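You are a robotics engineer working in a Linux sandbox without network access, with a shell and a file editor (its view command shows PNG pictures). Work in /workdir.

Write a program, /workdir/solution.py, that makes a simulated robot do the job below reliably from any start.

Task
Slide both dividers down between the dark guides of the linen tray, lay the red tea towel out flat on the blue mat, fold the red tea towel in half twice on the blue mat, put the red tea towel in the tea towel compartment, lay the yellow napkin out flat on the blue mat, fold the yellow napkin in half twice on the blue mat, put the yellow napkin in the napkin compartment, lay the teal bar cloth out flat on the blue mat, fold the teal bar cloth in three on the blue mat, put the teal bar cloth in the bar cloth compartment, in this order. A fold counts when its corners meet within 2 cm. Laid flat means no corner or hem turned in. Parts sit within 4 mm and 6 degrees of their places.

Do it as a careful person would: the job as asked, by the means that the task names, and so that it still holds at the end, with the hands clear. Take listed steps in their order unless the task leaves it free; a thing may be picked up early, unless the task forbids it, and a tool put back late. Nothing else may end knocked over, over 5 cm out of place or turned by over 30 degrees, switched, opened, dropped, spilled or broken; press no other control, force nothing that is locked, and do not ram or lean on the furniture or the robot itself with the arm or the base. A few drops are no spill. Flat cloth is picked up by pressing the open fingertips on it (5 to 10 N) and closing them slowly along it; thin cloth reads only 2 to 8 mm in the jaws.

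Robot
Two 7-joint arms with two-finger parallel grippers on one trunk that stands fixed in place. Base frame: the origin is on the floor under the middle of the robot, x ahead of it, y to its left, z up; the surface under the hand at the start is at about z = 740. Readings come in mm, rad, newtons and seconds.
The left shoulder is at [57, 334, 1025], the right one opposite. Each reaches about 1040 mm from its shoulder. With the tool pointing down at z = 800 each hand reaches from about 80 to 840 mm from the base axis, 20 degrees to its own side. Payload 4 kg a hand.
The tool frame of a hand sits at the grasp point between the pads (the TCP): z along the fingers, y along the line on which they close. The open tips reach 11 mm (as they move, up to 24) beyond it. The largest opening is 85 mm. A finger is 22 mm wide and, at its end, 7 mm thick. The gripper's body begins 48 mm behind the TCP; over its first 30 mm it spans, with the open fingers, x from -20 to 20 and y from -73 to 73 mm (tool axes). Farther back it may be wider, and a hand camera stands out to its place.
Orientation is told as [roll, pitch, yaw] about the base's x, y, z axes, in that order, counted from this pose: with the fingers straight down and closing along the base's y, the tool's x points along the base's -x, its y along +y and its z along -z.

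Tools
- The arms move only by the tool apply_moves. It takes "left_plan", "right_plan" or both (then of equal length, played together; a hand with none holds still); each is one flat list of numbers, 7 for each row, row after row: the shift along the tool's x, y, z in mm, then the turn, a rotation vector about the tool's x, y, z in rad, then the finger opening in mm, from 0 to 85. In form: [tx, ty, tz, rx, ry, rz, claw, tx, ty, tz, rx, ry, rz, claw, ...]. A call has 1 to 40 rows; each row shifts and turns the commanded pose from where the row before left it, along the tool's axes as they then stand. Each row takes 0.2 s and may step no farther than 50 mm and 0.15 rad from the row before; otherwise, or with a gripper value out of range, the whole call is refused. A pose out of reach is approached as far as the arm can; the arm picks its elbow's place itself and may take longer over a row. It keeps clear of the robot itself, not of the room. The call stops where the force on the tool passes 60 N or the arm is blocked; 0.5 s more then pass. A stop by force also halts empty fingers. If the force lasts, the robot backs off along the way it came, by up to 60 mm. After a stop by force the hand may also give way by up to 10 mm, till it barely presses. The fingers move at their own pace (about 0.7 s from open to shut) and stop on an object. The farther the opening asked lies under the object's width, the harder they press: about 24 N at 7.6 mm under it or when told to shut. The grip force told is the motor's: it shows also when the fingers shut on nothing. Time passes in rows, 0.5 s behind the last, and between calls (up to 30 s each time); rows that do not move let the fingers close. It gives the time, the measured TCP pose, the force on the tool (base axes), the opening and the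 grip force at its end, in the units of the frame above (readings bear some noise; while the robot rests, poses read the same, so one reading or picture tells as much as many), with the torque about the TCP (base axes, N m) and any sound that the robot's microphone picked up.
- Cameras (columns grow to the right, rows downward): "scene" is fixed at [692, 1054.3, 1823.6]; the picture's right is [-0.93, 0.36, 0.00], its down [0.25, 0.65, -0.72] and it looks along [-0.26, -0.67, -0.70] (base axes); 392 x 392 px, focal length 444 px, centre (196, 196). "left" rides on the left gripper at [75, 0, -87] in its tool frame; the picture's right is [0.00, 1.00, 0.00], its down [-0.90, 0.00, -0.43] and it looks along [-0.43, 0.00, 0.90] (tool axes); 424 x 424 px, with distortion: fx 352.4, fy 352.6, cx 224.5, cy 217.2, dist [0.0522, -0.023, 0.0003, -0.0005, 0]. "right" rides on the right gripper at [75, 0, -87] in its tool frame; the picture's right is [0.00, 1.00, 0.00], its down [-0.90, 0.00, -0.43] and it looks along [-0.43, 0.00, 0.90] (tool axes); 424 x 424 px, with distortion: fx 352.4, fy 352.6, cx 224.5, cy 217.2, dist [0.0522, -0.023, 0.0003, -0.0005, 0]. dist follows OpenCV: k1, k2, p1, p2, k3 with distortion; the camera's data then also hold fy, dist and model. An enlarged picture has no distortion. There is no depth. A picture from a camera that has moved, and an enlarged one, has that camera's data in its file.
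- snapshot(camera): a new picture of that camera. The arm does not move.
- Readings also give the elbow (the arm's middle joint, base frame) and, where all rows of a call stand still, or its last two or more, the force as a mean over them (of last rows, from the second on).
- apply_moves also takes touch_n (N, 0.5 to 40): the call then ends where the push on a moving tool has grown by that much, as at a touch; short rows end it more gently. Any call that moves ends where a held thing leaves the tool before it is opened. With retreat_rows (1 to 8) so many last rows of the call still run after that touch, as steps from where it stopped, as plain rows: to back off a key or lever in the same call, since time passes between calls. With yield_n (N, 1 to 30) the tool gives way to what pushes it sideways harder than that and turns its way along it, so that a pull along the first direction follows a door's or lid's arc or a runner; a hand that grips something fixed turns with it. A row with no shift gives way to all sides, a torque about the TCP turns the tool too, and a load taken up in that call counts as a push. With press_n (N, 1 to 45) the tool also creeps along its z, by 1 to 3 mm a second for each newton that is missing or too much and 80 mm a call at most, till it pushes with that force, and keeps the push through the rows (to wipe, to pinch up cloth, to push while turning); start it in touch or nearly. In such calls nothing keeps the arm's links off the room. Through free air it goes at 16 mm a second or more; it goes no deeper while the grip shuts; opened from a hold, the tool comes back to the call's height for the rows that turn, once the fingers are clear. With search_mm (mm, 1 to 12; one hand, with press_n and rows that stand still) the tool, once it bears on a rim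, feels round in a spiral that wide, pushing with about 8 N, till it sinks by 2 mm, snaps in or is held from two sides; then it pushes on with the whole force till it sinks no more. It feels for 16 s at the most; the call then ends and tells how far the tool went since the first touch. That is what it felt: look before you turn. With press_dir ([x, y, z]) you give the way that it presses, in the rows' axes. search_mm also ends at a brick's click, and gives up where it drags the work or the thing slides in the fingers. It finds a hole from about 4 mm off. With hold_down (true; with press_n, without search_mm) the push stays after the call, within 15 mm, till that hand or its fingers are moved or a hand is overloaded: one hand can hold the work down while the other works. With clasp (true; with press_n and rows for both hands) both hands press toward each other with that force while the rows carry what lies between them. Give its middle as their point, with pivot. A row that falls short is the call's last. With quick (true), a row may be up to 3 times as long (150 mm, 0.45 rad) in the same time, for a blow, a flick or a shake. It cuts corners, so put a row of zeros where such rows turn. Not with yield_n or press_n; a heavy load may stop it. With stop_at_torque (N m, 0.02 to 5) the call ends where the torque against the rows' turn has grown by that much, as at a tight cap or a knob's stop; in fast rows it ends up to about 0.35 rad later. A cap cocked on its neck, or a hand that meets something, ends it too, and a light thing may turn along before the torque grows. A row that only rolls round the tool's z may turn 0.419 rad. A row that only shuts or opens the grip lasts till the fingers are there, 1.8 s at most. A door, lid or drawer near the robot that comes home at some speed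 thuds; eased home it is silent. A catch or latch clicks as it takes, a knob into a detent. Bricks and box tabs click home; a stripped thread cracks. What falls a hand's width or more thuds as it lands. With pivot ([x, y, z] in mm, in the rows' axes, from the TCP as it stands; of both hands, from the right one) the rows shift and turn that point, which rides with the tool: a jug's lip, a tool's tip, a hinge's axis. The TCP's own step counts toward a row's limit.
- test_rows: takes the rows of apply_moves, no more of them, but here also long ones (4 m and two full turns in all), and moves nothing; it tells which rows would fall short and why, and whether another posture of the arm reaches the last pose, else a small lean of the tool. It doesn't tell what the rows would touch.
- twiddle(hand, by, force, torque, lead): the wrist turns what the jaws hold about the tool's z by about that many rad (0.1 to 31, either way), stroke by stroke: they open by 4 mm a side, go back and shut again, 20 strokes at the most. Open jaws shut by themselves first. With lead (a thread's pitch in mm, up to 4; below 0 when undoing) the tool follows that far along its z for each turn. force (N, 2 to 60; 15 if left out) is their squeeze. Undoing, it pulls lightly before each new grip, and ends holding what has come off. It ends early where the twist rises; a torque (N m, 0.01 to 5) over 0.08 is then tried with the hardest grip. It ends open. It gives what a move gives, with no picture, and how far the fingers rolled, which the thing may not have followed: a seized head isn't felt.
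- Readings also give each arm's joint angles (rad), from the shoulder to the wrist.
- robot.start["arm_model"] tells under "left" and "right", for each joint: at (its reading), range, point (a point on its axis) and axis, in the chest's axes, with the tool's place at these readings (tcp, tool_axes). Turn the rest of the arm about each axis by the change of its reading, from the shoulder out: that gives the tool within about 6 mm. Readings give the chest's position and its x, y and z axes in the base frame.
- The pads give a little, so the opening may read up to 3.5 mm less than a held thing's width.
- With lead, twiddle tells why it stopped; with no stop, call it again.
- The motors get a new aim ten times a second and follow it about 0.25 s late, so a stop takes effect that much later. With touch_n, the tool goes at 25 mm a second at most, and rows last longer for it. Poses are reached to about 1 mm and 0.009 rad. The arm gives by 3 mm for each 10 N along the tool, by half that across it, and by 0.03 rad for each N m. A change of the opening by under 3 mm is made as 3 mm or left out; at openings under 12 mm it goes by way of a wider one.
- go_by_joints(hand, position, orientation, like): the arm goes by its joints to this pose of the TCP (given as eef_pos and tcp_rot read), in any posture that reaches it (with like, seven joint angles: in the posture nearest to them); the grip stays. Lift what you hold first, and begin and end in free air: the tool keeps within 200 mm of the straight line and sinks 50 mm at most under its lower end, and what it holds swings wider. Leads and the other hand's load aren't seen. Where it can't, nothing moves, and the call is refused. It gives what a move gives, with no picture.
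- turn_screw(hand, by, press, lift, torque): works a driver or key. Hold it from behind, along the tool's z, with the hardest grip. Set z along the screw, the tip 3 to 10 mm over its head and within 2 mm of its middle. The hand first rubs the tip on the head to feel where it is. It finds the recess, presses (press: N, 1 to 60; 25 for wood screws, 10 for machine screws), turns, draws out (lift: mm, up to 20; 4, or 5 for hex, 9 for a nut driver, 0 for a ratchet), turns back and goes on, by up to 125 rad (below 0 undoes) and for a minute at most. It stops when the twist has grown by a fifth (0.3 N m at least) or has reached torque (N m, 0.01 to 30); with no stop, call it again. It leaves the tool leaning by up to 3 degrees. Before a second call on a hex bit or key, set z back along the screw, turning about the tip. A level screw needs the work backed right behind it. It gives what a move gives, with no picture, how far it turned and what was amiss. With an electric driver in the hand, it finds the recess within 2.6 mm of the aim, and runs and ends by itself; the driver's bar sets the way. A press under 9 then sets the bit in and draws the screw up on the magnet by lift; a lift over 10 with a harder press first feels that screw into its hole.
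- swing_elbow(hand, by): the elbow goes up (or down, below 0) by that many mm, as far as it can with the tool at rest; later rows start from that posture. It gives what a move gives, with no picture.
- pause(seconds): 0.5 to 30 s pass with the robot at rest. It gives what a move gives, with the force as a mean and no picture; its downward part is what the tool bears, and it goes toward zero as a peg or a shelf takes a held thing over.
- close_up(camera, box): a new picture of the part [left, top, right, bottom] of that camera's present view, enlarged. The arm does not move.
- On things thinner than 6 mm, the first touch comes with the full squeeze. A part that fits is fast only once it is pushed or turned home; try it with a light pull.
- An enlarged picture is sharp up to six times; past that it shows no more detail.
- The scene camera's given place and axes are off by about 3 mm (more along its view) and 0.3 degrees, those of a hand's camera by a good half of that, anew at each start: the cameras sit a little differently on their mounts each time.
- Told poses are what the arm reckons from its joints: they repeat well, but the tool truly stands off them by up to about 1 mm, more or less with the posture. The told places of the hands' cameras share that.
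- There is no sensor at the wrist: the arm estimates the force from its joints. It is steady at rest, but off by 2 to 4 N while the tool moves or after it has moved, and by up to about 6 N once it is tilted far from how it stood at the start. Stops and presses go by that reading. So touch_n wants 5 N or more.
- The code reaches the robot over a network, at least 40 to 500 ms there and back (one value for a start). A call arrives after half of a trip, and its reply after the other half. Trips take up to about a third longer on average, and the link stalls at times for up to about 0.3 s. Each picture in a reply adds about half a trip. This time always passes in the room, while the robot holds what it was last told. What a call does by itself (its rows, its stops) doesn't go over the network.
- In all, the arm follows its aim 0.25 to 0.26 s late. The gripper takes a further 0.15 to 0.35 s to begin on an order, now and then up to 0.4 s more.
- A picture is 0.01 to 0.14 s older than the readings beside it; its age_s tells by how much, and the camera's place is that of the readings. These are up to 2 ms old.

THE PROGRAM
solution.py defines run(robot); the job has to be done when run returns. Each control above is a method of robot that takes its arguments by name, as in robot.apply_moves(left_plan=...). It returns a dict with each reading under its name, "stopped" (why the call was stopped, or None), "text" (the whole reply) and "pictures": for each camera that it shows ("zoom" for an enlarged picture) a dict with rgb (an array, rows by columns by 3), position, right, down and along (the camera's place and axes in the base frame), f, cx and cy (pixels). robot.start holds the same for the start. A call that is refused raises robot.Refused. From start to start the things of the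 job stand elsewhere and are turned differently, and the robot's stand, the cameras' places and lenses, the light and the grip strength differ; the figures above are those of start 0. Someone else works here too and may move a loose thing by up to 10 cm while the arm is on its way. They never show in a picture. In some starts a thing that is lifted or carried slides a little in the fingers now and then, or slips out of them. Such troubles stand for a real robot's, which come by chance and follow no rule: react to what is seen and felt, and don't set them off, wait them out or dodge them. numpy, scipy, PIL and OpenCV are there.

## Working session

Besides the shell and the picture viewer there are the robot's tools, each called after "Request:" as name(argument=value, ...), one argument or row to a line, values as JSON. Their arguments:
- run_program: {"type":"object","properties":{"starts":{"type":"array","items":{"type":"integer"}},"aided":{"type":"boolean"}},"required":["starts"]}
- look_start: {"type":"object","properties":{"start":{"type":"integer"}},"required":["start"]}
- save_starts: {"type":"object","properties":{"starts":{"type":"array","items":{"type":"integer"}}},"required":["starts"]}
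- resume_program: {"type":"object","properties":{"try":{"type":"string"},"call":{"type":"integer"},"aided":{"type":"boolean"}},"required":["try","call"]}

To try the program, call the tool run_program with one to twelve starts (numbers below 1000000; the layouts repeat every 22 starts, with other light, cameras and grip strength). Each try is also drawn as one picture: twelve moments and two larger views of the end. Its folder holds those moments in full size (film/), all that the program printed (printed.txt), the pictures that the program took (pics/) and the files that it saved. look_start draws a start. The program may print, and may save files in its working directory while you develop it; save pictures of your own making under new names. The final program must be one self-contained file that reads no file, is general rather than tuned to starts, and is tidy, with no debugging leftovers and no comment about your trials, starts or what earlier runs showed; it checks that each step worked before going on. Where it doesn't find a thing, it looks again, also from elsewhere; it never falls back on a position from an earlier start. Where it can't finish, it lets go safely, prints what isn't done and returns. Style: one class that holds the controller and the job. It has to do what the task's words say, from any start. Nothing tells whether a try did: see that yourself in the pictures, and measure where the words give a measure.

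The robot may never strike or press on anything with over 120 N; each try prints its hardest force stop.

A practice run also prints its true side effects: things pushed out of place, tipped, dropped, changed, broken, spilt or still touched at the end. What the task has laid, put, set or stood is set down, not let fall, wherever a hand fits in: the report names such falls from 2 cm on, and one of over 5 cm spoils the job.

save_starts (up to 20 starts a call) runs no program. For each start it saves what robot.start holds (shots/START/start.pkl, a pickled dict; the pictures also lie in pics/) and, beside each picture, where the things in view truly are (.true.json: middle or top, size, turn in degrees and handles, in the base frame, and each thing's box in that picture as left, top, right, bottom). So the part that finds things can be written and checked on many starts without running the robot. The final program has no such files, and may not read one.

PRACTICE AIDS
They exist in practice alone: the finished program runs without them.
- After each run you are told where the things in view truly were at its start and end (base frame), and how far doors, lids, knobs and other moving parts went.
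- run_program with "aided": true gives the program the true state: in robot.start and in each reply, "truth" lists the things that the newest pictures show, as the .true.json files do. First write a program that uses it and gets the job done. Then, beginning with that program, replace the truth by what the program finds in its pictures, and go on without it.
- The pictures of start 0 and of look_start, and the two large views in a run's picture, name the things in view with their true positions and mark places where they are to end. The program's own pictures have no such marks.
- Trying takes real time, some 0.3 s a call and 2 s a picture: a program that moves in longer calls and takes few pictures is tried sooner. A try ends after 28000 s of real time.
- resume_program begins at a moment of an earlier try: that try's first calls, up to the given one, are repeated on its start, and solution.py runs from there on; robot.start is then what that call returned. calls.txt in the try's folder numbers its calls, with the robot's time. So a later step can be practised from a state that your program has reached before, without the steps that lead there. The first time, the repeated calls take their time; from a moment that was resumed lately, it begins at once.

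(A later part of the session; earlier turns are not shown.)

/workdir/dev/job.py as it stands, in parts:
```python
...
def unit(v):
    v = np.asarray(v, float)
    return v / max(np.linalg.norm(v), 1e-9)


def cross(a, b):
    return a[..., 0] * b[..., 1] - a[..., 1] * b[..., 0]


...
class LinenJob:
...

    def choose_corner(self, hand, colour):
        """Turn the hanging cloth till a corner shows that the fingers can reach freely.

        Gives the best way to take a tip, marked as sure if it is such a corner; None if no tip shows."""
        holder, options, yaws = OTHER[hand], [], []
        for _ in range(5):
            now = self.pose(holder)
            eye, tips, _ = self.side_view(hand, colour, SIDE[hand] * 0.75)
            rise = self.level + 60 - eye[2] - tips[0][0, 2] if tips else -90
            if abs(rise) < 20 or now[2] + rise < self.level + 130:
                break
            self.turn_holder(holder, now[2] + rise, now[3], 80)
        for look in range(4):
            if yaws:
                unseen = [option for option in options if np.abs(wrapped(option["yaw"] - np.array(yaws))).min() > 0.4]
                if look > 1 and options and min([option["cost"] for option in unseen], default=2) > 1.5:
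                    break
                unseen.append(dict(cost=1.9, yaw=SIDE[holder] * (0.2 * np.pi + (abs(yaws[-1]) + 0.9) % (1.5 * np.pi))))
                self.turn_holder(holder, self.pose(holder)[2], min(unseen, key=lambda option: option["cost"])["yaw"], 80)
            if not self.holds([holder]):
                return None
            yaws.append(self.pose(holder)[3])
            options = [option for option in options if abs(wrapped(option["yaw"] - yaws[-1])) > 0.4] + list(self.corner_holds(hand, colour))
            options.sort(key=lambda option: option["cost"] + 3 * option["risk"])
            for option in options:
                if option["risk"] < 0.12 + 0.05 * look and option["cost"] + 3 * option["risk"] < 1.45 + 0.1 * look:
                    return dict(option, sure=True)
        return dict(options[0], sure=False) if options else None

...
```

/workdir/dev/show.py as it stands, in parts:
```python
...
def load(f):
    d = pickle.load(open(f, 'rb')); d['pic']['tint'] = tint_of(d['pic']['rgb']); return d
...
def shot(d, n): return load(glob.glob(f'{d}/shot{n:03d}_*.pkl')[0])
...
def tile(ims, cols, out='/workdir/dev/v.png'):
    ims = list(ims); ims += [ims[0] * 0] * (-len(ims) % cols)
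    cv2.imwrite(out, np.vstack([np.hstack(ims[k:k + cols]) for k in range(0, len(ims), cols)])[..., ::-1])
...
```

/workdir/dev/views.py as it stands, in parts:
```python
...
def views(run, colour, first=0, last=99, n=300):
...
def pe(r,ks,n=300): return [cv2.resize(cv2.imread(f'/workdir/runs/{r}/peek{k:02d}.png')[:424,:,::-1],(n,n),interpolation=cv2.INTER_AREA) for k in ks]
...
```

```bash
cd /workdir; cat dev/views.py | head -40; ls runs/075_start136 | grep -E "shot" | tr '\n' ' ' | sed 's/.pkl//g; s/shot//g; s/choose_corner/cc/g' | cut -c1-1500; echo; grep -nE " tip \[|RES choice" runs/075_start136/log.txt | sed -E 's/^[0-9]+:\[ *[0-9]+ +([0-9]+) +[0-9]+\]/\1/' | cut -c1-150 | head -60
```

```text
import sys; sys.path.insert(0,'/workdir/dev')
from show import *
def views(run, colour, first=0, last=99, n=300):
    ims=[]
    for f in sorted(glob.glob(f'/workdir/runs/{run}/view*.pkl'))[first:last]:
        d=shot(f'/workdir/runs/{run}',int(f[-7:-4])); pic=d['pic']; eye,tips=pickle.load(open(f,'rb'))
        im=np.clip(pic['rgb']*1.5,0,255).astype(np.uint8).copy()
        for t in tips:
            u=project(pic,eye+t).astype(int)
            for k in (1,2): cv2.line(im,tuple(map(int,u[0])),tuple(map(int,u[k])),(0,255,0),1)
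        for t in d['truth'] or []:
            if colour in t['name']:
                for p in t['own_corners']: cv2.circle(im,tuple(map(int,project(pic,np.array(p)))),4,(255,0,255),1)
        ims.append(cv2.resize(im[::-1,::-1][40:400,32:392],(n,n),interpolation=cv2.INTER_AREA))
    return ims
def pe(r,ks,n=300): return [cv2.resize(cv2.imread(f'/workdir/runs/{r}/peek{k:02d}.png')[:424,:,::-1],(n,n),interpolation=cv2.INTER_AREA) for k in ks]
def lk(r,k=-1,n=300,half=240): return [cv2.resize(look(sorted(glob.glob(f'/workdir/runs/{r}/look*.pkl'))[k],half=half,step=2*half/n,label=False),(n,n))]
def last_lay(r, n=240):
    P=sorted(glob.glob(f'/workdir/runs/{r}/peek*.png')); im=[cv2.imread(f)[...,::-1] for f in P[-3:]]
    R=lambda a: cv2.resize(a,(n,n),interpolation=cv2.INTER_AREA)
    return [R(im[0]),R(im[1][:424]),R(im[1][424:]),R(im[2])]+lk(r,n=n)
001_find_mat 002_find_mat 003_find_mat 004_find_mat 005_find_mat 006_find_mat 007_find_mat 008_find_mat 009_find_mat 010_find_mat 011_find_mat 012_ 013_tray_at 014_tray_at 015_ 016_tray_has_moved 017_fit_divider 018_fit_divider 019_fit_divider 020_fit_divider 021_fit_divider 022_take_divider 023_tray_has_moved 024_tray_has_moved 025_fit_divider 026_fit_divider 027_fit_divider 028_fit_divider 029_fit_divider 030_take_divider 031_tray_has_moved 032_find_cloth 033_find_cloth 034_cc 035_cc 036_cc 037_cc 038_cc 039_cc 040_cc 041_cc 042_cc 043_cc 044_cc 045_cc 046_cc 047_look_at_mat 048_look_at_mat 049_cc 050_cc 051_cc 052_cc 053_cc 054_cc 055_cc 056_cc 057_cc 058_cc 059_cc 060_cc 061_cc 062_cc 063_cc 064_cc 065_cc 066_cc 067_cc 068_cc 069_cc 070_cc 071_cc 072_cc 073_cc 074_cc 075_cc 076_cc 077_cc 078_cc 079_cc 080_cc 081_cc 082_cc 083_look_at_mat 084_look_at_mat 085_cc 086_cc 087_cc 088_cc 089_cc 090_cc 091_cc 092_cc 093_cc 094_cc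 095_cc 096_cc 097_cc 098_cc 099_cc 100_cc 101_cc 102_cc 103_cc 104_cc 105_cc 106_cc 107_cc 108_cc 109_cc 110_cc 111_cc 112_cc 113_cc 114_cc 115_cc 116_cc 117_cc 118_cc 119_cc 120_cc 121_cc 122_look_at_mat 123_look_at_mat 124_cc 125_cc 126_cc 127_cc 128_cc 129_cc 130_cc 131_cc 132_cc 133_cc 134_cc 135_cc 136_cc 137_cc 138_cc 139_cc 140_cc 141_cc 142_cc 143_cc 144_cc 145_cc 146_cc 147_cc 148_cc 149_cc 150_cc 151_cc 152_cc 153_cc 154_cc 

272 tip [455. -96. 851.] c1 err [-30. -34.  37.] miss 2.8 mf 0.74 cost 3.90 risk 0.45 turn 2.85 z [ 814.  828. 1043. 1098.]
272 tip [455. -96. 851.] c1 err [-30. -34.  37.] miss 2.8 mf 0.74 cost 3.17 risk 0.35 turn -0.29 z [ 814.  828. 1043. 1098.]
283 tip [ 398. -127.  842.] c0 err [-62. -16.  11.] miss 2.2 mf 0.56 cost 3.29 risk 0.50 turn -1.35 z [ 814.  831. 1040. 1106.]
283 tip [ 398. -127.  842.] c0 err [-62. -16.  11.] miss 2.2 mf 0.56 cost 2.54 risk 0.40 turn 1.79 z [ 814.  831. 1040. 1106.]
283 RES choice {yaw: 2.38, spot: [  14.14  -16.8  -297.83], roll: -0.60, slant: 0.22, cost: 3.18, risk: 0.35, sure: False}
337 tip [387. -95. 776.] c3 err [-3. -4. -1.] miss 2.0 mf 0.02 cost 0.57 risk 0.30 turn -1.29 z [ 777.  885.  949. 1171.]
337 tip [387. -95. 776.] c3 err [-3. -4. -1.] miss 2.0 mf 0.02 cost 1.19 risk 0.40 turn 1.85 z [ 777.  885.  949. 1171.]
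337 tip [363. -66. 868.] c3 err [-27.  25.  91.] miss 3.6 mf 1.01 cost 4.50 risk 0.50 turn -0.57 z [ 777.  885.  949. 1171.]
337 tip [363. -66. 868.] c3 err [-27.  25.  91.] miss 3.6 mf 1.01 cost 4.96 risk 0.55 turn 2.57 z [ 777.  885.  949. 1171.]
337 RES choice {yaw: -2.34, spot: [  41.93  -40.89 -419.83], roll: 0.14, slant: 0.97, cost: 1.28, risk: 0.50, sure: False}
373 tip [ 393. -100.  783.] c3 err [ 0. -4.  0.] miss 3.3 mf 0.04 cost 0.76 risk 0.35 turn -1.61 z [ 783.  892.  953. 1180.]
373 tip [ 393. -100.  783.] c3 err [ 0. -4.  0.] miss 3.3 mf 0.04 cost 1.46 risk 0.35 turn 1.53 z [ 783.  892.  953. 1180.]
373 tip [ 465. -133.  834.] c3 err [ 72. -37.  51.] miss 2.8 mf 0.88 cost 4.40 risk 0.20 turn -0.49 z [ 783.  892.  953. 1180.]
373 tip [ 465. -133.  834.] c3 err [ 72. -37.  51.] miss 2.8 mf 0.88 cost 3.31 risk 0.25 turn 2.65 z [ 783.  892.  953. 1180.]
373 tip [424.   0. 875.] c2 err [-25. -20. -17.] miss 3.6 mf 0.14 cost 2.89 risk 0.50 turn -0.49 z [ 783.  892.  953. 1180.]
373 tip [424.   0. 875.] c2 err [-25. -20. -17.] miss 3.6 mf 0.14 cost 3.71 risk 0.45 turn 2.65 z [ 783.  892.  953. 1180.]
373 tip [424.   5. 876.] c2 err [-25. -15. -16.] miss 3.8 mf 1.76 cost 6.11 risk 0.45 turn 0.95 z [ 783.  892.  953. 1180.]
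373 tip [424.   5. 876.] c2 err [-25. -15. -16.] miss 3.8 mf 1.76 cost 5.86 risk 0.50 turn -2.19 z [ 783.  892.  953. 1180.]
373 RES choice {yaw: -2.34, spot: [  34.22  -46.4  -420.29], roll: 0.28, slant: 0.93, cost: 1.53, risk: 0.45, sure: False}
399 tip [ 423. -130.  782.] c3 err [ 2. -3.  1.] miss 0.8 mf 0.01 cost 0.09 risk 0.40 turn -1.77 z [ 781.  891.  951. 1186.]
399 tip [ 423. -130.  782.] c3 err [ 2. -3.  1.] miss 0.8 mf 0.01 cost 0.48 risk 0.40 turn 1.37 z [ 781.  891.  951. 1186.]
399 tip [ 492. -119.  834.] c3 err [71.  8. 53.] miss 2.1 mf 0.45 cost 2.63 risk 0.30 turn 0.15 z [ 781.  891.  951. 1186.]
399 tip [ 492. -119.  834.] c3 err [71.  8. 53.] miss 2.1 mf 0.45 cost 2.03 risk 0.40 turn -2.99 z [ 781.  891.  951. 1186.]
408 tip [402. -52. 861.] c3 err [12. 35. 76.] miss 3.7 mf 0.55 cost 3.09 risk 0.45 turn -0.81 z [ 785.  894.  955. 1181.]
408 tip [402. -52. 861.] c3 err [12. 35. 76.] miss 3.7 mf 0.55 cost 3.73 risk 0.50 turn 2.33 z [ 785.  894.  955. 1181.]
421 RES choice {yaw: -2.19, spot: [  52.84  -34.22 -372.74], roll: -0.42, slant: 0.94, cost: 2.64, risk: 0.30, sure: False}
506 tip [460. -38. 823.] c2 err [-2.  1.  1.] miss 0.8 mf 0.03 cost 0.97 risk 0.25 turn 1.81 z [ 822.  862.  968. 1100.]
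506 tip [460. -38. 823.] c2 err [-2.  1.  1.] miss 0.8 mf 0.03 cost 0.44 risk 0.20 turn -1.33 z [ 822.  862.  968. 1100.]
520 tip [406. -62. 819.] c2 err [-4. -6.  3.] miss 1.3 mf 0.47 cost 1.52 risk 0.20 turn -2.79 z [ 816.  857.  971. 1102.]
520 tip [406. -62. 819.] c2 err [-4. -6.  3.] miss 1.3 mf 0.47 cost 1.84 risk 0.05 turn 0.35 z [ 816.  857.  971. 1102.]
520 RES choice {yaw: 2.86, spot: [  37.65   -4.75 -279.56], roll: -0.14, slant: 0.48, cost: 0.51, risk: 0.30, sure: False}
585 tip [412. -64. 773.] c0 err [-3. -3.  0.] miss 0.9 mf 0.01 cost 0.81 risk 0.30 turn -1.45 z [ 773.  876. 1006. 1251.]
585 tip [412. -64. 773.] c0 err [-3. -3.  0.] miss 0.9 mf 0.01 cost 0.97 risk 0.35 turn 1.69 z [ 773.  876. 1006. 1251.]
585 RES choice {yaw: -2.50, spot: [  -3.37  -32.66 -425.71], roll: -0.00, slant: 0.59, cost: 1.05, risk: 0.45, sure: False}
629 tip [382. -63. 785.] c2 err [-1. -1.  1.] miss 1.1 mf 0.01 cost 0.83 risk 0.20 turn 2.05 z [ 784.  902.  988. 1247.]
629 tip [382. -63. 785.] c2 err [-1. -1.  1.] miss 1.1 mf 0.01 cost 1.46 risk 0.10 turn -1.09 z [ 784.  902.  988. 1247.]
639 tip [ 414. -115.  796.] c2 err [-6.  3. -2.] miss 0.9 mf 0.02 cost 1.76 risk 0.30 turn -2.39 z [ 798.  914. 1003. 1231.]
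639 tip [ 414. -115.  796.] c2 err [-6.  3. -2.] miss 0.9 mf 0.02 cost 1.21 risk 0.30 turn 0.75 z [ 798.  914. 1003. 1231.]
639 RES choice {yaw: 1.58, spot: [ -16.71   58.26 -429.1 ], roll: -0.28, slant: 0.65, cost: 1.51, risk: 0.20, sure: False}
694 tip [429. -72. 845.] c0 err [ 24. -10.  44.] miss 3.7 mf 0.49 cost 2.67 risk 0.05 turn 1.19 z [ 801.  905. 1018. 1252.]
694 tip [429. -72. 845.] c0 err [ 24. -10.  44.] miss 3.7 mf 0.49 cost 2.91 risk 0.20 turn -1.95 z [ 801.  905. 1018. 1252.]
694 tip [425. -71. 847.] c0 err [20. -9. 46.] miss 3.5 mf 0.18 cost 2.37 risk 0.35 turn -1.53 z [ 801.  905. 1018. 1252.]
694 tip [425. -71. 847.] c0 err [20. -9. 46.] miss 3.5 mf 0.18 cost 2.11 risk 0.40 turn 1.61 z [ 801.  905. 1018. 1252.]
694 RES choice {yaw: -3.01, spot: [  -8.2   -17.85 -394.43], roll: -0.28, slant: 0.37, cost: 2.73, risk: 0.15, sure: False}
780 tip [498. -69. 815.] c0 err [-2.  0.  0.] miss 0.8 mf 0.02 cost 0.83 risk 0.30 turn -1.59 z [815. 843. 895. 951.]
780 tip [498. -69. 815.] c0 err [-2.  0.  0.] miss 0.8 mf 0.02 cost 1.83 risk 0.25 turn 1.55 z [815. 843. 895. 951.]
790 tip [ 466. -122.  808.] c0 err [-1. -0.  1.] miss 0.7 mf 0.01 cost 1.95 risk 0.05 turn 2.37 z [807. 841. 894. 949.]
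790 tip [ 466. -122.  808.] c0 err [-1. -0.  1.] miss 0.7 mf 0.01 cost 1.03 risk 0.00 turn -0.77 z [807. 841. 894. 949.]
790 RES choice {yaw: 0.31, spot: [ -16.16  -49.44 -210.39], roll: -0.14, slant: 0.48, cost: 1.07, risk: 0.00, sure: True}
837 tip [492. -67. 817.] c0 err [-2. -0. -0.] miss 0.5 mf 0.02 cost 0.73 risk 0.25 turn -2.23 z [817. 854. 909. 965.]
837 tip [492. -67. 817.] c0 err [-2. -0. -0.] miss 0.5 mf 0.02 cost 1.46 risk 0.25 turn 0.91 z [817. 854. 909. 965.]
848 RES choice {yaw: 2.74, spot: [  31.13   37.39 -215.76], roll: 0.00, slant: 1.09, cost: 1.50, risk: 0.35, sure: False}
877 tip [473. -31. 788.] c0 err [  2. -13.   6.] miss 0.8 mf 0.07 cost 0.56 risk 0.25 turn -2.39 z [782. 819. 873. 922.]
877 tip [473. -31. 788.] c0 err [  2. -13.   6.] miss 0.8 mf 0.07 cost 1.48 risk 0.30 turn 0.75 z [782. 819. 873. 922.]
877 tip [407. -45. 823.] c1 err [0. 2. 4.] miss 1.1 mf 0.20 cost 1.60 risk 0.25 turn -2.47 z [782. 819. 873. 922.]
877 tip [407. -45. 823.] c1 err [0. 2. 4.] miss 1.1 mf 0.20 cost 1.79 risk 0.05 turn 0.67 z [782. 819. 873. 922.]
888 tip [ 447. -128.  782.] c0 err [-2. -0.  1.] miss 1.6 mf 0.02 cost 1.95 risk 0.05 turn 2.21 z [781. 819. 872. 915.]
888 tip [ 447. -128.  782.] c0 err [-2. -0.  1.] miss 1.6 mf 0.02 cost 1.27 risk 0.10 turn -0.93 z [781. 819. 872. 915.]
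888 RES choice {yaw: 3.41, spot: [ -34.71   -0.8  -175.74], roll: -0.28, slant: 0.84, cost: 1.83, risk: 0.05, sure: False}
```

```bash
cd /workdir; cat > dev/t10.py <<'E'
import sys; sys.path.insert(0,'/workdir/dev')
from views import *
import re
def vs(run, t, n=250):
    # the three views before the log time t
    out=[]
    for f in sorted(glob.glob(f'/workdir/runs/{run}/view*.pkl')):
        out.append(int(f[-7:-4]))
    return out
r='075_start136'
V=vs(r,0); 
def v(k): 
    i=V.index(k); return views(r,'red',i,i+1,n=280)
ims=[]
for ks,p in (((56,57,58),2),((95,96,97),6),((105,106,107),7)):
    for k in ks: ims+=v(k)
    ims+=pe(r,[p],280)
ims+=v(37)+v(38)+v(39)+v(44)
tile(ims,4)
E
python3 dev/t10.py; grep -n "RES choice\|< hand_over" runs/075_start136/log.txt | cut -c1-40; ls -l --time-style=full-iso runs/075_start136 | grep -E "peek0[2367]|shot(05[5-9]|06[0-3]|09[3-9]|10[0-9])" | awk '{print $7,$9}' | sort | cut -c1-8,19- | tr '\n' ' '
```

```text
176:[169   283  580] RES choice {yaw: 2.
188:[178   304  644] < hand_over True
212:[202   337  729] RES choice {yaw: -2
244:[229   373  824] RES choice {yaw: -2
279:[264   421  949] RES choice {yaw: -2
341:[316   520 1213] RES choice {yaw: 2.
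353:[325   541 1280] < hand_over True
384:[361   585 1385] RES choice {yaw: -2
396:[370   606 1440] < hand_over True
420:[394   639 1524] RES choice {yaw: 1.
432:[403   663 1584] < hand_over True
453:[423   694 1663] RES choice {yaw: -3
465:[432   712 1720] < hand_over True
521:[477   790 1928] RES choice {yaw: 0.
561:[524   848 2107] RES choice {yaw: 2.
591:[551   888 2245] RES choice {yaw: 3.
11:40:56 shot055_choose_corner.pkl 11:42:37 shot056_choose_corner.pkl 11:42:47 shot057_choose_corner.pkl 11:42:49 shot058_choose_corner.pkl 11:42:55 shot059_choose_corner.pkl 11:43:02 shot060_choose_corner.pkl 11:43:15 shot061_choose_corner.pkl 11:43:20 shot062_choose_corner.pkl 11:43:25 shot063_choose_corner.pkl 11:43:52 peek02.png 11:45:28 peek03.png 11:51:16 shot093_choose_corner.pkl 11:51:22 shot094_choose_corner.pkl 11:51:28 shot095_choose_corner.pkl 11:53:11 shot096_choose_corner.pkl 11:53:20 shot097_choose_corner.pkl 11:53:28 shot098_choose_corner.pkl 11:53:36 shot099_choose_corner.pkl 11:53:44 shot100_choose_corner.pkl 11:53:46 shot101_choose_corner.pkl 11:53:51 shot102_choose_corner.pkl 11:53:56 shot103_choose_corner.pkl 11:54:09 shot104_choose_corner.pkl 11:54:15 shot105_choose_corner.pkl 11:54:21 shot106_choose_corner.pkl 11:54:48 peek06.png 11:55:54 shot107_choose_corner.pkl 11:56:02 shot108_choose_corner.pkl 11:56:05 shot109_choose_corner.pkl 11:57:12 peek07.png 
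```

View /workdir/dev/v.png

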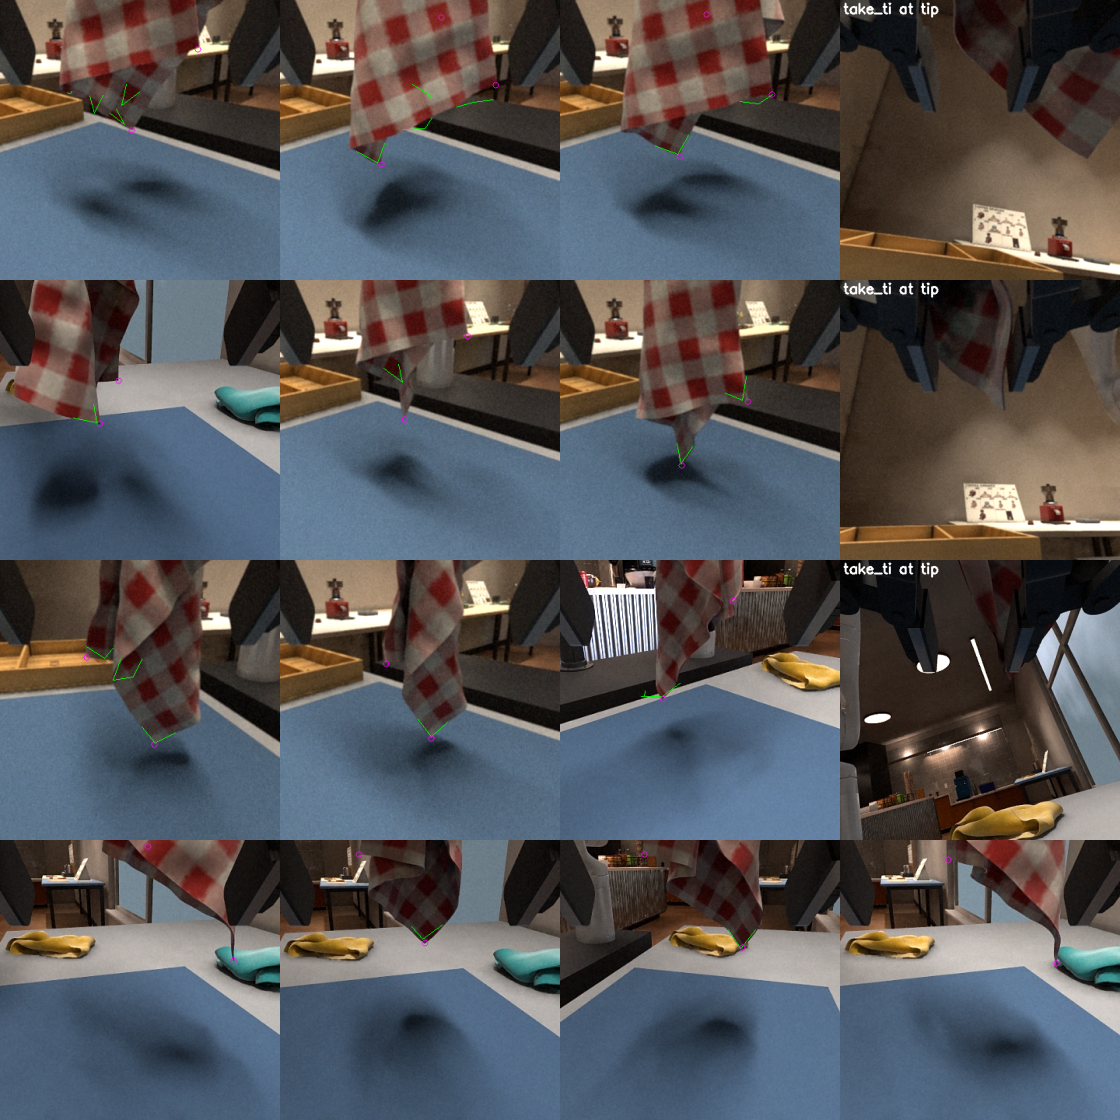

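```bash
cd /workdir; cat > dev/takes.py <<'E'
import sys, re, glob, numpy as np
rows = []
for f in sorted(sum([glob.glob(f'/workdir/runs/{g}/log.txt') for g in sys.argv[1].split(',')], [])):
    colour = None; cur = None; first = True
    for l in open(f):
        m = re.match(r'\[ *(\d+) +(\d+) +\d+\] (.*)', l)
        if not m: continue
        t, s = int(m[2]), m[3]
        if s.startswith('> do_cloth'): colour = s.split()[2]
        elif s.startswith('> hang_up'): first = True; cur = None
        elif s.startswith('> choose_corner'): t0 = t
        elif s.startswith('< choose_corner') or s.startswith('> give_up'): pass
        if s.startswith('RES choice'):
            g = re.search(r'spot: \[(.*?)\], roll: (\S+), slant: (\S+), cost: (\S+), risk: (\S+), sure: (\w+)', s)
            cur = dict(run=f.split('/')[-2][9:], t=t, dt=t - t0, colour=colour, first=first, spot=np.array(g[1].split(), float), roll=float(g[2]), slant=float(g[3]), cost=float(g[4]), risk=float(g[5]), sure=g[6] == 'True', notes=[])
            rows.append(cur)
        if cur is None: continue
        g = re.search(r'take_tip at tip \w w\S+ c\d \[(.*?)\]', s)
        if g: cur['at'] = g[1]; cur['wait'] = True
        elif cur.get('wait') and s.strip().startswith('. apply'): cur['w'] = re.search(r' w([\d.]+)', s)[1]; cur['wait'] = False
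        elif s.startswith('< hand_over'): first = False
        elif s.startswith('< trace_hem'): cur['notes'].append(s[12:15])
        elif s.startswith('> trace_hem'): cur['notes'].append('tr')
        elif s.startswith('RES stage') and 'S' not in cur: w = s.split(); cur['S'] = 1; cur['notes'] += [w[3], w[4][1:-1]]
for r in sorted(rows, key=lambda r: (r['colour'], not r['first'], r['risk'])):
    if r['colour'] in sys.argv[2]:
        print(r['colour'][0], r['run'], '%4d' % r['t'], 'mid' if r['first'] else 're ', '%3ds' % r['dt'], 'len%4d' % -r['spot'][2], 'roll%5.2f sl%5.2f c%4.1f r%.2f' % (r['roll'], r['slant'], r['cost'], r['risk']), '!' if r['sure'] else '?', '[%s]' % r.get('at'), 'w', r.get('w'), *r['notes'])
E
python3 dev/takes.py '07[45]_*' red
```

```text
r 120  323 mid   9s len 336 roll 0.00 sl 0.99 c 1.2 r0.00 ! [19, 0, -4] w 2.1 tr 412 0 0.98
r 120  533 mid  26s len 266 roll 0.00 sl 0.69 c 1.1 r0.00 ! [22, -3, -12] w 2.1 tr 273 tr 412 none 0.96
r 122  354 mid  37s len 327 roll-0.14 sl 0.08 c 1.0 r0.00 ! [16, 0, -27] w 1.7 tr tr 273 tr tr
r 124  254 mid  18s len 328 roll-0.14 sl 0.48 c 0.8 r0.00 ! [20, -3, -15] w 1.5 tr 273 tr tr 412 0 1.0
r 132  397 mid  30s len 268 roll-0.14 sl 0.28 c 1.5 r0.00 ! [20, -3, -21] w 1.7 tr 273 tr 412 0 1.0
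r 134  364 mid  17s len 237 roll 0.28 sl 0.37 c 0.7 r0.00 ! [20, -2, -20] w 2.1 tr 273 tr 412 none 0.97
r 136  790 mid  26s len 210 roll-0.14 sl 0.48 c 1.1 r0.00 ! [22, -20, 5] w 0.0
r 138  334 mid  28s len 349 roll-0.28 sl 0.46 c 1.2 r0.00 ! [20, 0, -17] w 2.0 tr 273 tr tr none 0.25
r 138  675 mid   8s len 357 roll 0.00 sl 0.59 c 0.7 r0.00 ! [21, -7, -25] w 2.0 tr 273 tr 412 0 0.98
r 139  942 mid  31s len 309 roll 0.14 sl 0.28 c 1.0 r0.00 ! [19, 1, -20] w 1.6 tr
r 136  888 mid  24s len 175 roll-0.28 sl 0.84 c 1.8 r0.05 ? [21, -2, -14] w 2.0
r 140  238 mid  28s len 285 roll-0.28 sl 0.93 c 2.1 r0.05 ? [22, 1, -7] w 1.9
r 120  809 mid  53s len 283 roll-0.28 sl 0.08 c 1.1 r0.10 ! [15, 7, -28] w 1.7 tr 273 tr tr 412 0 0.99
r 133  579 mid  35s len 263 roll-0.42 sl 0.35 c 1.0 r0.10 ! [19, 3, -16] w 2.1 tr 273 tr 412 0 0.95
r 133  919 mid  46s len 207 roll 0.28 sl 0.27 c 1.9 r0.10 ? [18, -1, -10] w 2.1
r 134  223 mid  17s len 336 roll-0.28 sl 0.93 c 2.1 r0.10 ? [24, 5, -21] w 1.5 none 0.18
r 134  580 mid  34s len 309 roll 0.56 sl 0.95 c 2.1 r0.10 ? [-16, 13, 12] w 1.5
r 141  688 mid  50s len 288 roll-0.00 sl 0.59 c 0.9 r0.10 ! [22, -2, -14] w 1.5 tr 273 tr tr 412 0 0.99
r 128  630 mid  29s len 337 roll 0.14 sl 0.58 c 0.9 r0.15 ! [21, -11, 14] w 1.7 tr tr 273 tr tr
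r 130  707 mid  35s len 267 roll 0.14 sl 0.38 c 1.3 r0.15 ? [-7, 21, 4] w 3.2
r 135  849 mid  23s len 316 roll 0.14 sl 0.08 c 2.0 r0.30 ? [14, 2, -20] w 2.2
r 136  520 mid  35s len 279 roll-0.14 sl 0.48 c 0.5 r0.30 ? [19, 2, -33] w 1.6
r 142  848 mid  49s len 189 roll-0.60 sl 0.29 c 1.8 r0.30 ? [10, -17, -3] w 0.0
r 136  283 mid  18s len 297 roll-0.60 sl 0.22 c 3.2 r0.35 ? [20, -56, 5] w 1.6
r 136  848 mid  45s len 215 roll 0.00 sl 1.09 c 1.5 r0.35 ? [10, -6, 22] w 0.0
r 128  338 mid  23s len 302 roll 0.28 sl 1.02 c 2.0 r0.40 ? [1, 19, 11] w 2.4
r 130  350 mid  43s len 356 roll 0.00 sl 0.39 c 0.8 r0.40 ? [16, 10, -17] w 1.6
r 137  757 mid  33s len 299 roll 0.42 sl 0.86 c 1.6 r0.40 ? [14, 18, 22] w 0.0
r 142  655 mid  50s len 360 roll-0.28 sl 0.46 c 0.8 r0.40 ? [-7, -16, -2] w 1.3 none 0.17
r 128  299 mid  36s len 288 roll 0.14 sl 1.07 c 1.3 r0.45 ? [23, -10, 13] w 0.0
r 142  893 mid  29s len 208 roll-0.60 sl 0.63 c 2.2 r0.45 ? [-6, -7, -7] w 3.2
r 142 1130 mid  57s len 376 roll 0.14 sl 0.38 c 0.8 r0.45 ? [2, 4, 22] w 1.6
r 126  441 mid  27s len 272 roll 0.00 sl 1.09 c 1.5 r0.50 ? [-28, 11, 22] w 2.3
r 130  294 mid  36s len 353 roll-0.14 sl 0.38 c 0.8 r0.50 ? [16, 19, 18] w 0.0
r 139  893 mid  21s len 270 roll 0.60 sl 0.36 c 4.6 r0.50 ? [64, -57, -41] w 0.0
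r 123  586 mid  43s len 265 roll-0.00 sl 0.99 c 0.6 r0.55 ? [27, 0, -17] w 1.5
r 132  747 mid  29s len 127 roll-0.28 sl 0.46 c 3.2 r0.55 ? [-64, 85, 34] w 2.3
r 137  802 mid  29s len 304 roll 0.00 sl 0.99 c 1.4 r0.60 ? [24, 4, -29] w 2.3
r 122  881 re   47s len 426 roll 0.28 sl 0.93 c 1.5 r0.00 ! [17, 8, -9] w 1.9 tr 412 0 1.0
r 126  504 re   25s len 378 roll 0.28 sl 0.37 c 1.4 r0.00 ! [24, -12, 9] w 2.0 tr 273 tr tr 412 none 0.95
r 130  395 re   14s len 447 roll 0.14 sl 0.48 c 1.3 r0.00 ! [26, -10, -19] w 1.6 tr 273 tr 412 0 0.99
r 132  811 re   33s len 201 roll 0.00 sl 0.29 c 1.8 r0.00 ? [1, 13, 7] w 2.3
r 133  962 re   14s len 441 roll 0.14 sl 0.38 c 0.8 r0.00 ! [20, 2, 0] w 2.1 tr
r 134  632 re   21s len 426 roll 0.00 sl 0.49 c 0.9 r0.00 ! [26, 0, -6] w 2.1 tr tr 273 tr tr 412 none 0.81
r 135  895 re   11s len 456 roll-0.14 sl 0.48 c 0.7 r0.00 ! [20, -5, -7] w 2.2 tr 273 tr 412 none 0.87
r 137  916 re   19s len 376 roll 0.42 sl 0.53 c 1.2 r0.00 ! [24, 0, -9] w 2.1 tr
r 140  459 re   73s len 429 roll-0.14 sl 0.58 c 0.9 r0.00 ! [20, 3, -10] w 1.9 tr 273 tr tr 412 0 1.0
r 123  742 re   23s len 434 roll-0.60 sl 0.07 c 1.8 r0.05 ? [-27, -78, -61] w 0.0 none 0.16
r 123  634 re   15s len 420 roll-0.28 sl 0.56 c 0.9 r0.10 ! [-15, -53, 76] w 0.0
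r 128  979 re   12s len 421 roll 0.28 sl 1.10 c 0.8 r0.10 ! [10, -7, 58] w 0.0
r 128  450 re   37s len 419 roll 0.28 sl 0.27 c 0.6 r0.15 ! [24, 6, -18] w 1.7 tr 412 none 0.78
r 128 1018 re   24s len 432 roll 0.42 sl 1.01 c 0.5 r0.15 ! [5, 37, -4] w 0.0 none 0.18
r 130  769 re   27s len 376 roll 0.56 sl 0.49 c 1.8 r0.15 ? [37, -80, -22] w 0.0
r 136  694 re   18s len 394 roll-0.28 sl 0.37 c 2.7 r0.15 ? [54, -39, 6] w 2.0 none 0.18
r 122  816 re   50s len 417 roll 0.28 sl 1.02 c 1.6 r0.20 ? [6, 35, -4] w 0.0
r 130  817 re   29s len 366 roll 0.28 sl 0.56 c 2.0 r0.20 ? [-27, 110, 10] w 0.0
r 136  639 re   21s len 429 roll-0.28 sl 0.65 c 1.5 r0.20 ? [10, -23, 6] w 1.6
r 142  962 re   29s len 377 roll 0.42 sl 0.94 c 1.7 r0.20 ? [26, -59, 35] w 0.0
r 142 1010 re   29s len 381 roll 0.60 sl 0.57 c 1.7 r0.20 ? [23, -47, 43] w 0.0 none 0.11
r 123  702 re   52s len 415 roll-0.28 sl 1.02 c 1.8 r0.25 ? [50, 75, 2] w 0.0
r 132  926 re   32s len 323 roll-0.00 sl 0.59 c 2.3 r0.25 ? [14, 18, -7] w 7.2 none 0.17
r 140  302 re   28s len 421 roll 0.56 sl 0.95 c 2.1 r0.25 ? [-19, 48, 9] w 0.0
r 132  880 re   34s len 322 roll-0.14 sl 0.68 c 2.4 r0.30 ? [20, 5, 15] w 0.0
r 136  421 re   35s len 372 roll-0.42 sl 0.94 c 2.6 r0.30 ? [-45, -6, -102] w 0.0 none 0.17
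r 122  733 re   48s len 454 roll-0.28 sl 0.46 c 0.6 r0.40 ? [10, 7, -54] w 1.2
r 128  397 re   24s len 429 roll 0.56 sl 0.64 c 1.9 r0.40 ? [44, -41, -20] w 0.0
r 128  932 re   35s len 373 roll 0.56 sl 0.72 c 2.2 r0.40 ? [18, -3, -3] w 1.7
r 130  853 re   23s len 379 roll 0.56 sl 0.49 c 2.4 r0.40 ? [21, -56, -41] w 0.0 none 0.16
r 136  373 re   22s len 420 roll 0.28 sl 0.93 c 1.5 r0.45 ? [36, -57, 7] w 0.0
r 136  585 re   33s len 425 roll-0.00 sl 0.59 c 1.1 r0.45 ? [25, -15, -10] w 2.0
r 137  882 re   48s len 381 roll 0.42 sl 0.62 c 0.6 r0.45 ? [17, -7, 31] w 0.0
r 140  368 re   47s len 421 roll 0.00 sl 1.09 c 2.1 r0.45 ? [30, -55, -25] w 0.0
r 136  337 re   21s len 419 roll 0.14 sl 0.97 c 1.3 r0.50 ? [29, -63, 13] w 0.0
```

```bash
cd /workdir; python3 dev/takes.py '07[45]_*' yellow,teal
```

```text
t 139  441 mid  11s len 198 roll 0.14 sl 0.38 c 0.8 r0.00 ! [23, 3, -19] w 2.8 tr 247 0 1.0
t 143  641 mid  50s len 177 roll-0.42 sl 0.70 c 1.5 r0.00 ! [20, -2, -13] w 3.5 tr 247 0 1.0
t 143  934 mid  33s len 195 roll 0.42 sl 0.53 c 1.2 r0.00 ! [25, 1, -17] w 2.7 tr 247
t 135  336 mid  59s len 174 roll-0.14 sl 0.48 c 1.2 r0.10 ! [23, -5, -6] w 3.2 tr 247 0 1.0
t 143  442 mid  18s len 266 roll-0.42 sl 0.70 c 1.5 r0.30 ? [16, -2, -6] w 2.7
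t 143  405 mid  27s len 193 roll 0.14 sl 0.48 c 2.2 r0.40 ? [-7, 54, -42] w 0.0
t 143  848 mid  27s len 139 roll 0.14 sl 0.68 c 2.0 r0.45 ? [13, 7, 8] w 0.0
t 139  197 mid  25s len 168 roll-0.14 sl 1.07 c 1.6 r0.50 ? [15, -3, 1] w 2.8
t 143  887 mid  23s len 178 roll 0.60 sl 0.57 c 1.5 r0.50 ? [-31, 10, 1] w 0.0
t 139  256 re   21s len 250 roll 0.00 sl 0.89 c 1.1 r0.00 ! [20, -1, -6] w 2.8 tr 247 0 1.0
t 143  531 re   23s len 256 roll 0.14 sl 0.58 c 1.0 r0.00 ! [22, 7, 14] w 0.0 none 0.36
t 143 1060 re   38s len 264 roll 0.28 sl 0.84 c 1.7 r0.00 ? [20, -5, -18] w 3.1
t 143  491 re   14s len 255 roll-0.14 sl 0.58 c 0.8 r0.10 ! [20, -18, 17] w 0.0
y 121  431 mid  32s len 220 roll-0.42 sl 0.79 c 1.8 r0.00 ? [28, 7, -27] w 1.1
y 123  311 mid  15s len 194 roll-0.42 sl 0.62 c 1.4 r0.00 ! [20, 3, -17] w 1.5 tr 275 0 0.97
y 125  260 mid  35s len 214 roll 0.00 sl 0.49 c 1.1 r0.00 ! [22, 0, -16] w 1.6 tr 275 0 0.97
y 125  522 mid  28s len 136 roll 0.00 sl 0.49 c 1.3 r0.00 ! [17, -4, -21] w 1.9 tr tr
y 127  726 mid  31s len 220 roll 0.28 sl 0.56 c 1.2 r0.00 ! [20, -1, -14] w 1.6 tr 275 0 0.99
y 129  591 mid  24s len 277 roll-0.14 sl 0.68 c 0.7 r0.00 ! [21, -1, -12] w 1.7 tr 275
y 131  256 mid  28s len 201 roll 0.42 sl 0.44 c 1.8 r0.00 ? [20, -1, -27] w 1.5
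y 133  208 mid  25s len 258 roll-0.14 sl 0.87 c 1.8 r0.00 ? [21, -6, -12] w 1.6
y 135  553 mid  17s len 226 roll 0.00 sl 0.69 c 1.1 r0.00 ! [21, -1, -13] w 1.4 tr 275 0 0.98
y 137  212 mid  25s len 214 roll 0.42 sl 0.62 c 1.2 r0.00 ! [22, -1, -13] w 1.7 tr 275 0 0.98
y 137  427 mid  27s len 207 roll-0.14 sl 0.18 c 1.1 r0.00 ! [20, -21, -2] w 2.1 tr 275 0 0.97
y 131  601 mid  13s len 258 roll-0.14 sl 0.48 c 1.3 r0.05 ! [19, 3, -15] w 1.5 tr 275 0 0.98
y 139  636 mid  17s len 224 roll-0.42 sl 0.62 c 1.3 r0.05 ! [21, -4, -13] w 1.6 tr 275 0 0.97
y 124  701 mid  36s len 115 roll 0.56 sl 0.16 c 1.6 r0.30 ? [14, 7, -45] w 1.5
y 141  334 mid  22s len 229 roll 0.42 sl 1.01 c 1.6 r0.50 ? [11, -2, 0] w 1.5
y 129  252 mid  29s len  94 roll 0.60 sl 0.63 c 2.5 r0.60 ? [-10, -32, -36] w 1.7
y 121  493 re   25s len 286 roll 0.14 sl 0.68 c 0.9 r0.00 ! [24, 1, -9] w 1.5 tr 275 0 0.96
y 124  743 re   12s len 315 roll 0.42 sl 0.53 c 1.2 r0.00 ! [22, -3, -13] w 1.5 tr 275 0 0.97
y 129  373 re   20s len 284 roll-0.14 sl 0.87 c 1.3 r0.00 ! [22, -2, -9] w 1.7 tr 275 0 0.98
y 131  332 re   47s len 298 roll 0.42 sl 0.62 c 1.4 r0.00 ! [21, 1, -13] w 1.5 tr 275 0 0.98
y 125  721 re   26s len 223 roll 0.00 sl 0.39 c 1.3 r0.05 ! [17, 4, -14] w 1.6 tr 275 0 0.98
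y 133  260 re   17s len 303 roll 0.14 sl 0.68 c 0.9 r0.05 ! [21, 2, -7] w 1.6 tr 275 0 0.99
y 129  695 re   13s len 316 roll-0.14 sl 0.78 c 0.8 r0.10 ! [24, 3, -3] w 1.7 tr 275 0 0.96
y 141  405 re   40s len 284 roll 0.42 sl 0.70 c 0.9 r0.10 ! [26, -4, -4] w 1.5 tr 275 0 0.98
y 129  320 re   34s len 265 roll-0.14 sl 0.97 c 1.4 r0.15 ? [22, 5, -4] w 1.7
y 125  621 re   27s len 213 roll 0.14 sl 0.87 c 1.8 r0.20 ? [-32, 67, -78] w 0.0
y 125  666 re   32s len 216 roll-0.14 sl 0.48 c 1.1 r0.40 ? [-30, 74, 64] w 1.9
```

```bash
cd /workdir; cat dev/p1_head.py | sed -n 1,60p; grep -n "^def \|^class " dev/p1_head.py; sed -n '/^def meeting_point/,/^def [a-z_]*(/p;/^def hems_at/,/^$/p;/^def excess_of/,/^def /p' dev/p1_head.py
```

```text
"""Fit the dividers into the linen tray, then spread, fold and put away three cloths.

Lengths are in mm and angles in rad, in the base frame.  A pose is the vector
[x, y, z, yaw, lean_x, lean_y]: the place of the shut fingertips, the turn about the vertical
(not wrapped, as the wrist cannot pass its stop) and the way in which the wrist leans over.
"""
import itertools

import cv2
import numpy as np
from scipy import ndimage, optimize
from scipy.spatial.transform import Rotation

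HANDS = ("left", "right")
SIDE = {"left": 1, "right": -1}
OTHER = {"left": "right", "right": "left"}
SHOULDER = {"left": np.array([58., 334., 1025.]), "right": np.array([58., -334., 1025.])}
UPPER_ARM, FOREARM, HAND = 421.0, 314.0, 334.0
REACH = (270.0, 715.0)      # shoulder to wrist, with a margin
TIP = 24.5                  # shut fingertips beyond the TCP
CAMERA = np.array([75., 0., -87. - TIP])    # from the fingertips, along the tool's axes
DOWN = np.diag([-1., 1., -1.])
AHEAD, LEFTWARD = np.eye(2)
OUTWARD = 1.5 * np.pi       # yaw (times SIDE) with the camera on the hand's own side
# Balls that cover a hand: x, y, z from the fingertips along the tool's axes, and the radius.
HAND_BALLS = np.array([[0, 24, -10, 14], [0, -24, -10, 14], [0, 36, -50, 20], [0, -36, -50, 20], [0, 40, -85, 28],
                       [0, -40, -85, 28], [0, 0, -120, 55], [62, 0, -130, 35], [40, 20, -190, 38], [40, -20, -190, 38],
                       [0, 0, -190, 52], [0, 0, -255, 50], [0, 0, -HAND, 55]], float)
# Places on the fingers, opened by 38 mm, that must pass a hanging corner freely.
JAWS = np.array([(x, way * y, z) for way in (1, -1) for x in (-11, 3) for y, z in ((19, 0), (26, 0), (19, -18), (19, -36), (36, -50))], float)
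ARM_RADII = np.r_[HAND_BALLS[:, 3], [55.] * 4]

MAT_SIZE = np.array([360., 480.])
MAT_TINT = np.array([-0.27, 0.245])
TRAY = np.array([493., 296., 48.])
INSIDE = np.array([477., 280.])
DIVIDER = np.array([277., 6., 40.])
SLOTS = (60.5, -120.5)      # along the tray, from its middle
# Height of the middle, pitch and roll of a divider that rests on the tray's floor, on a rim, or on the guides.
LIES = [(height + 20 * ends, 0.16 * way, roll) for height, roll in ((28, 0), (11, np.pi / 2))
        for ends, way in ((0, 0), (0.7, 1), (0.7, -1), (1, 1), (1, -1), (2, 0))]
INSET = 50.0                # from a folded cloth's open side to where its end is held
CLOTHS = {
    "red": dict(name="red tea towel", size=(412., 273.), thickness=2., leaves=4, compartment=(63.5, 238.5)),
    "yellow": dict(name="yellow napkin", size=(275., 275.), thickness=2., leaves=4, compartment=(-117.5, 57.5)),
    "teal": dict(name="teal bar cloth", size=(247., 247.), thickness=5., leaves=3, compartment=(-238.5, -123.5)),
}


class Stuck(Exception):
    """A step could not be done."""


# ---------------------------------------------------------------------- geometry

def unit(v):
    v = np.asarray(v, float)
    return v / max(np.linalg.norm(v), 1e-9)


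50:class Stuck(Exception):
56:def unit(v):
61:def cross(a, b):
65:def normal(v):
69:def heading(angle):
73:def bearing(v):
77:def wrapped(angle, period=2 * np.pi):
81:def depth_in(polygon, point):
86:def pose_at(xy, z, yaw, lean=(0., 0.)):
90:def spun(vectors, angle):
95:def tilted(pose, angle):
102:def at_height(pose, z):
106:def shifted(pose, by):
110:def axes_of(pose):
115:def wrist_of(hand, pose):
120:def wrist_room(hand, pose):
126:def yaws_across(hand, xy, across):
133:def arm_of(hand, pose):
146:def gap_between(first, second):
150:def faults(poses, gap=12.0):
159:def tip_rise(opening):
164:def eased(poses, rocking=1.0):
182:def eased_way(stations):
194:def best_way(drafts, tries=4):
209:def project(pic, points):
222:def sample(pic, xy, z):
229:def grid(middle, half, step=1.0):
234:def tint_of(rgb):
247:def colour_masks(tint, colour):
264:def unlike_bamboo(tint, colour, sure):
272:def distance_to(mask):
276:def main_part(mask, votes):
282:def patch_of(pic, colour, places, z):
295:def outline_of(mask, places):
307:def lifted(pic, xy, z, height):
313:def quad_of(outline):
332:def excess_of(outline, size):
337:def meeting_point(eyes, sights):
344:def hems_at(tip, eyes, sights):
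360:def box_axes(box):
364:def box_corners(box, size):
368:def footprint(box, size):
372:def off_box(views, box, size):
384:def fit_box(views, box, size, free, scales):
398:def view_of(pic, mask, seen, places, z):
405:def without(views, dropped):
def excess_of(outline, size):
    """By how much the sides of the rectangle round an outline differ from a size."""
    return np.abs(np.sort(cv2.minAreaRect(outline.astype(np.float32))[1]) - np.sort(size)).max()


def meeting_point(eyes, sights):
def meeting_point(eyes, sights):
    """The place nearest to lines of sight, and by how much the worst of them misses it."""
    across = [np.eye(3) - np.outer(unit(sight), unit(sight)) for sight in sights]
    point = np.linalg.solve(np.sum(across, 0), np.sum([a @ eye for a, eye in zip(across, eyes)], 0))
    return point, max(np.linalg.norm(a @ (point - eye)) for a, eye in zip(across, eyes))


def hems_at(tip, eyes, sights):
def hems_at(tip, eyes, sights):
    """The directions of a hanging corner's two hems that best fit its edges in the views, and the misfit."""
    turns = np.array(list(itertools.product(np.arange(0, np.pi, 0.08), np.arange(-0.7, 0.71, 0.14), np.arange(-0.7, 0.71, 0.1))))
    hems = Rotation.from_euler("ZXY", turns).as_matrix() @ np.array([[1, -1], [0, 0], [1, 1]]) / np.sqrt(2)
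    misfit = 0.05 * (turns[:, 1:] ** 2).sum(1)
    for eye, sight in zip(eyes, sights):
        right = unit(np.cross(tip - eye, [0, 0, 1]))
        up = np.cross(right, unit(tip - eye))
        edges = np.array([unit(edge) - unit(sight[0]) for edge in sight[1:]])
        misfit += ((np.sort(np.arctan2(right @ hems, up @ hems)) - np.sort(np.arctan2(edges @ right, edges @ up))) ** 2).sum(1)
    return hems[misfit.argmin()].T, misfit.min()
```

```bash
cd /workdir; cat > dev/tips.py <<'E'
"""How often the lowest true corner is among a side view's tips."""
import sys, re; sys.path.insert(0, '/workdir/dev')
from views import *
out = []
for d in sorted(sum([glob.glob(f'/workdir/runs/{g}') for g in sys.argv[1].split(',')], [])):
    for f in sorted(glob.glob(d + '/view*.pkl')):
        k = int(f[-7:-4]); s = shot(d, k); eye, tips = pickle.load(open(f, 'rb'))
        T = [t for t in s['truth'] if 'own_corners' in t and t['top_z'] > 860]
        if not T: continue
        t = T[0]; P = np.array(t['own_corners']); c = P[P[:, 2].argmin()]
        miss = min([np.linalg.norm(np.cross(job.unit(x[0]), c - eye)) for x in tips], default=99)
        out.append((d.split('/')[-1], k, t['name'].split()[0], c[2] - s['level'], miss, len(tips)))
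pickle.dump(out, open('/tmp/tips.pkl', 'wb'))
for col in ('red', 'yellow', 'teal'):
    A = np.array([o[3:] for o in out if o[2] == col]); print(col, len(A))
    for lo, hi in ((-9, 15), (15, 40), (40, 60), (60, 80), (80, 110), (110, 400)):
        m = (A[:, 0] > lo) & (A[:, 0] <= hi)
        if m.any(): print('  z', lo, hi, m.sum(), 'hit4 %.2f hit8 %.2f' % ((A[m, 1] < 4).mean(), (A[m, 1] < 8).mean()))
E
head -20 dev/show.py; python3 dev/tips.py '07[45]_*'
```

```text
import sys, glob, pickle, os
sys.path.insert(0, '/workdir/dev')
import numpy as np, cv2
import job
from job import *
def load(f):
    d = pickle.load(open(f, 'rb')); d['pic']['tint'] = tint_of(d['pic']['rgb']); return d
def top(pic, middle, half=220, z=744., step=1.0):
    P = grid(middle, half, step)
    u = project(pic, np.dstack([P, np.full(P.shape[:2], z)])).astype(np.float32) - .5
    im = cv2.remap(pic['rgb'], u, None, cv2.INTER_LINEAR)
    im = np.clip(im * 1.35, 0, 255).astype(np.uint8)
    return im, lambda p: (int(round((p[1] - P[0, 0, 1]) / step)), int(round((p[0] - P[0, 0, 0]) / step)))
def shot(d, n): return load(glob.glob(f'{d}/shot{n:03d}_*.pkl')[0])
def look(f, half=220, step=1.25, label=True):
    L = pickle.load(open(f, 'rb')); d = os.path.dirname(f); sh = L['shape']
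    im, px = top(shot(d, L['shots'][0])['pic'], sh['middle'], half, step=step)
    for p in sh['outline'][::5]: cv2.circle(im, px(p), 0, (255, 255, 255))
    for c in sh.get('corners', []):
        cv2.circle(im, px(c['tip']), 2, (0, 255, 0), -1); x, y = px(c['tip'] - 26 * c['inward'])
red 757
  z -9 15 16 hit4 0.44 hit8 0.75
  z 15 40 146 hit4 0.64 hit8 0.83
  z 40 60 239 hit4 0.64 hit8 0.76
  z 60 80 204 hit4 0.51 hit8 0.58
  z 80 110 106 hit4 0.43 hit8 0.58
  z 110 400 46 hit4 0.09 hit8 0.15
yellow 230
  z -9 15 1 hit4 1.00 hit8 1.00
  z 15 40 60 hit4 0.82 hit8 0.95
  z 40 60 88 hit4 0.78 hit8 0.86
  z 60 80 24 hit4 0.88 hit8 0.96
  z 80 110 28 hit4 0.29 hit8 0.39
  z 110 400 29 hit4 0.10 hit8 0.14
teal 118
  z 15 40 20 hit4 0.55 hit8 0.75
  z 40 60 37 hit4 0.59 hit8 0.76
  z 60 80 34 hit4 0.50 hit8 0.68
  z 80 110 18 hit4 0.50 hit8 0.61
  z 110 400 9 hit4 0.22 hit8 0.33
```

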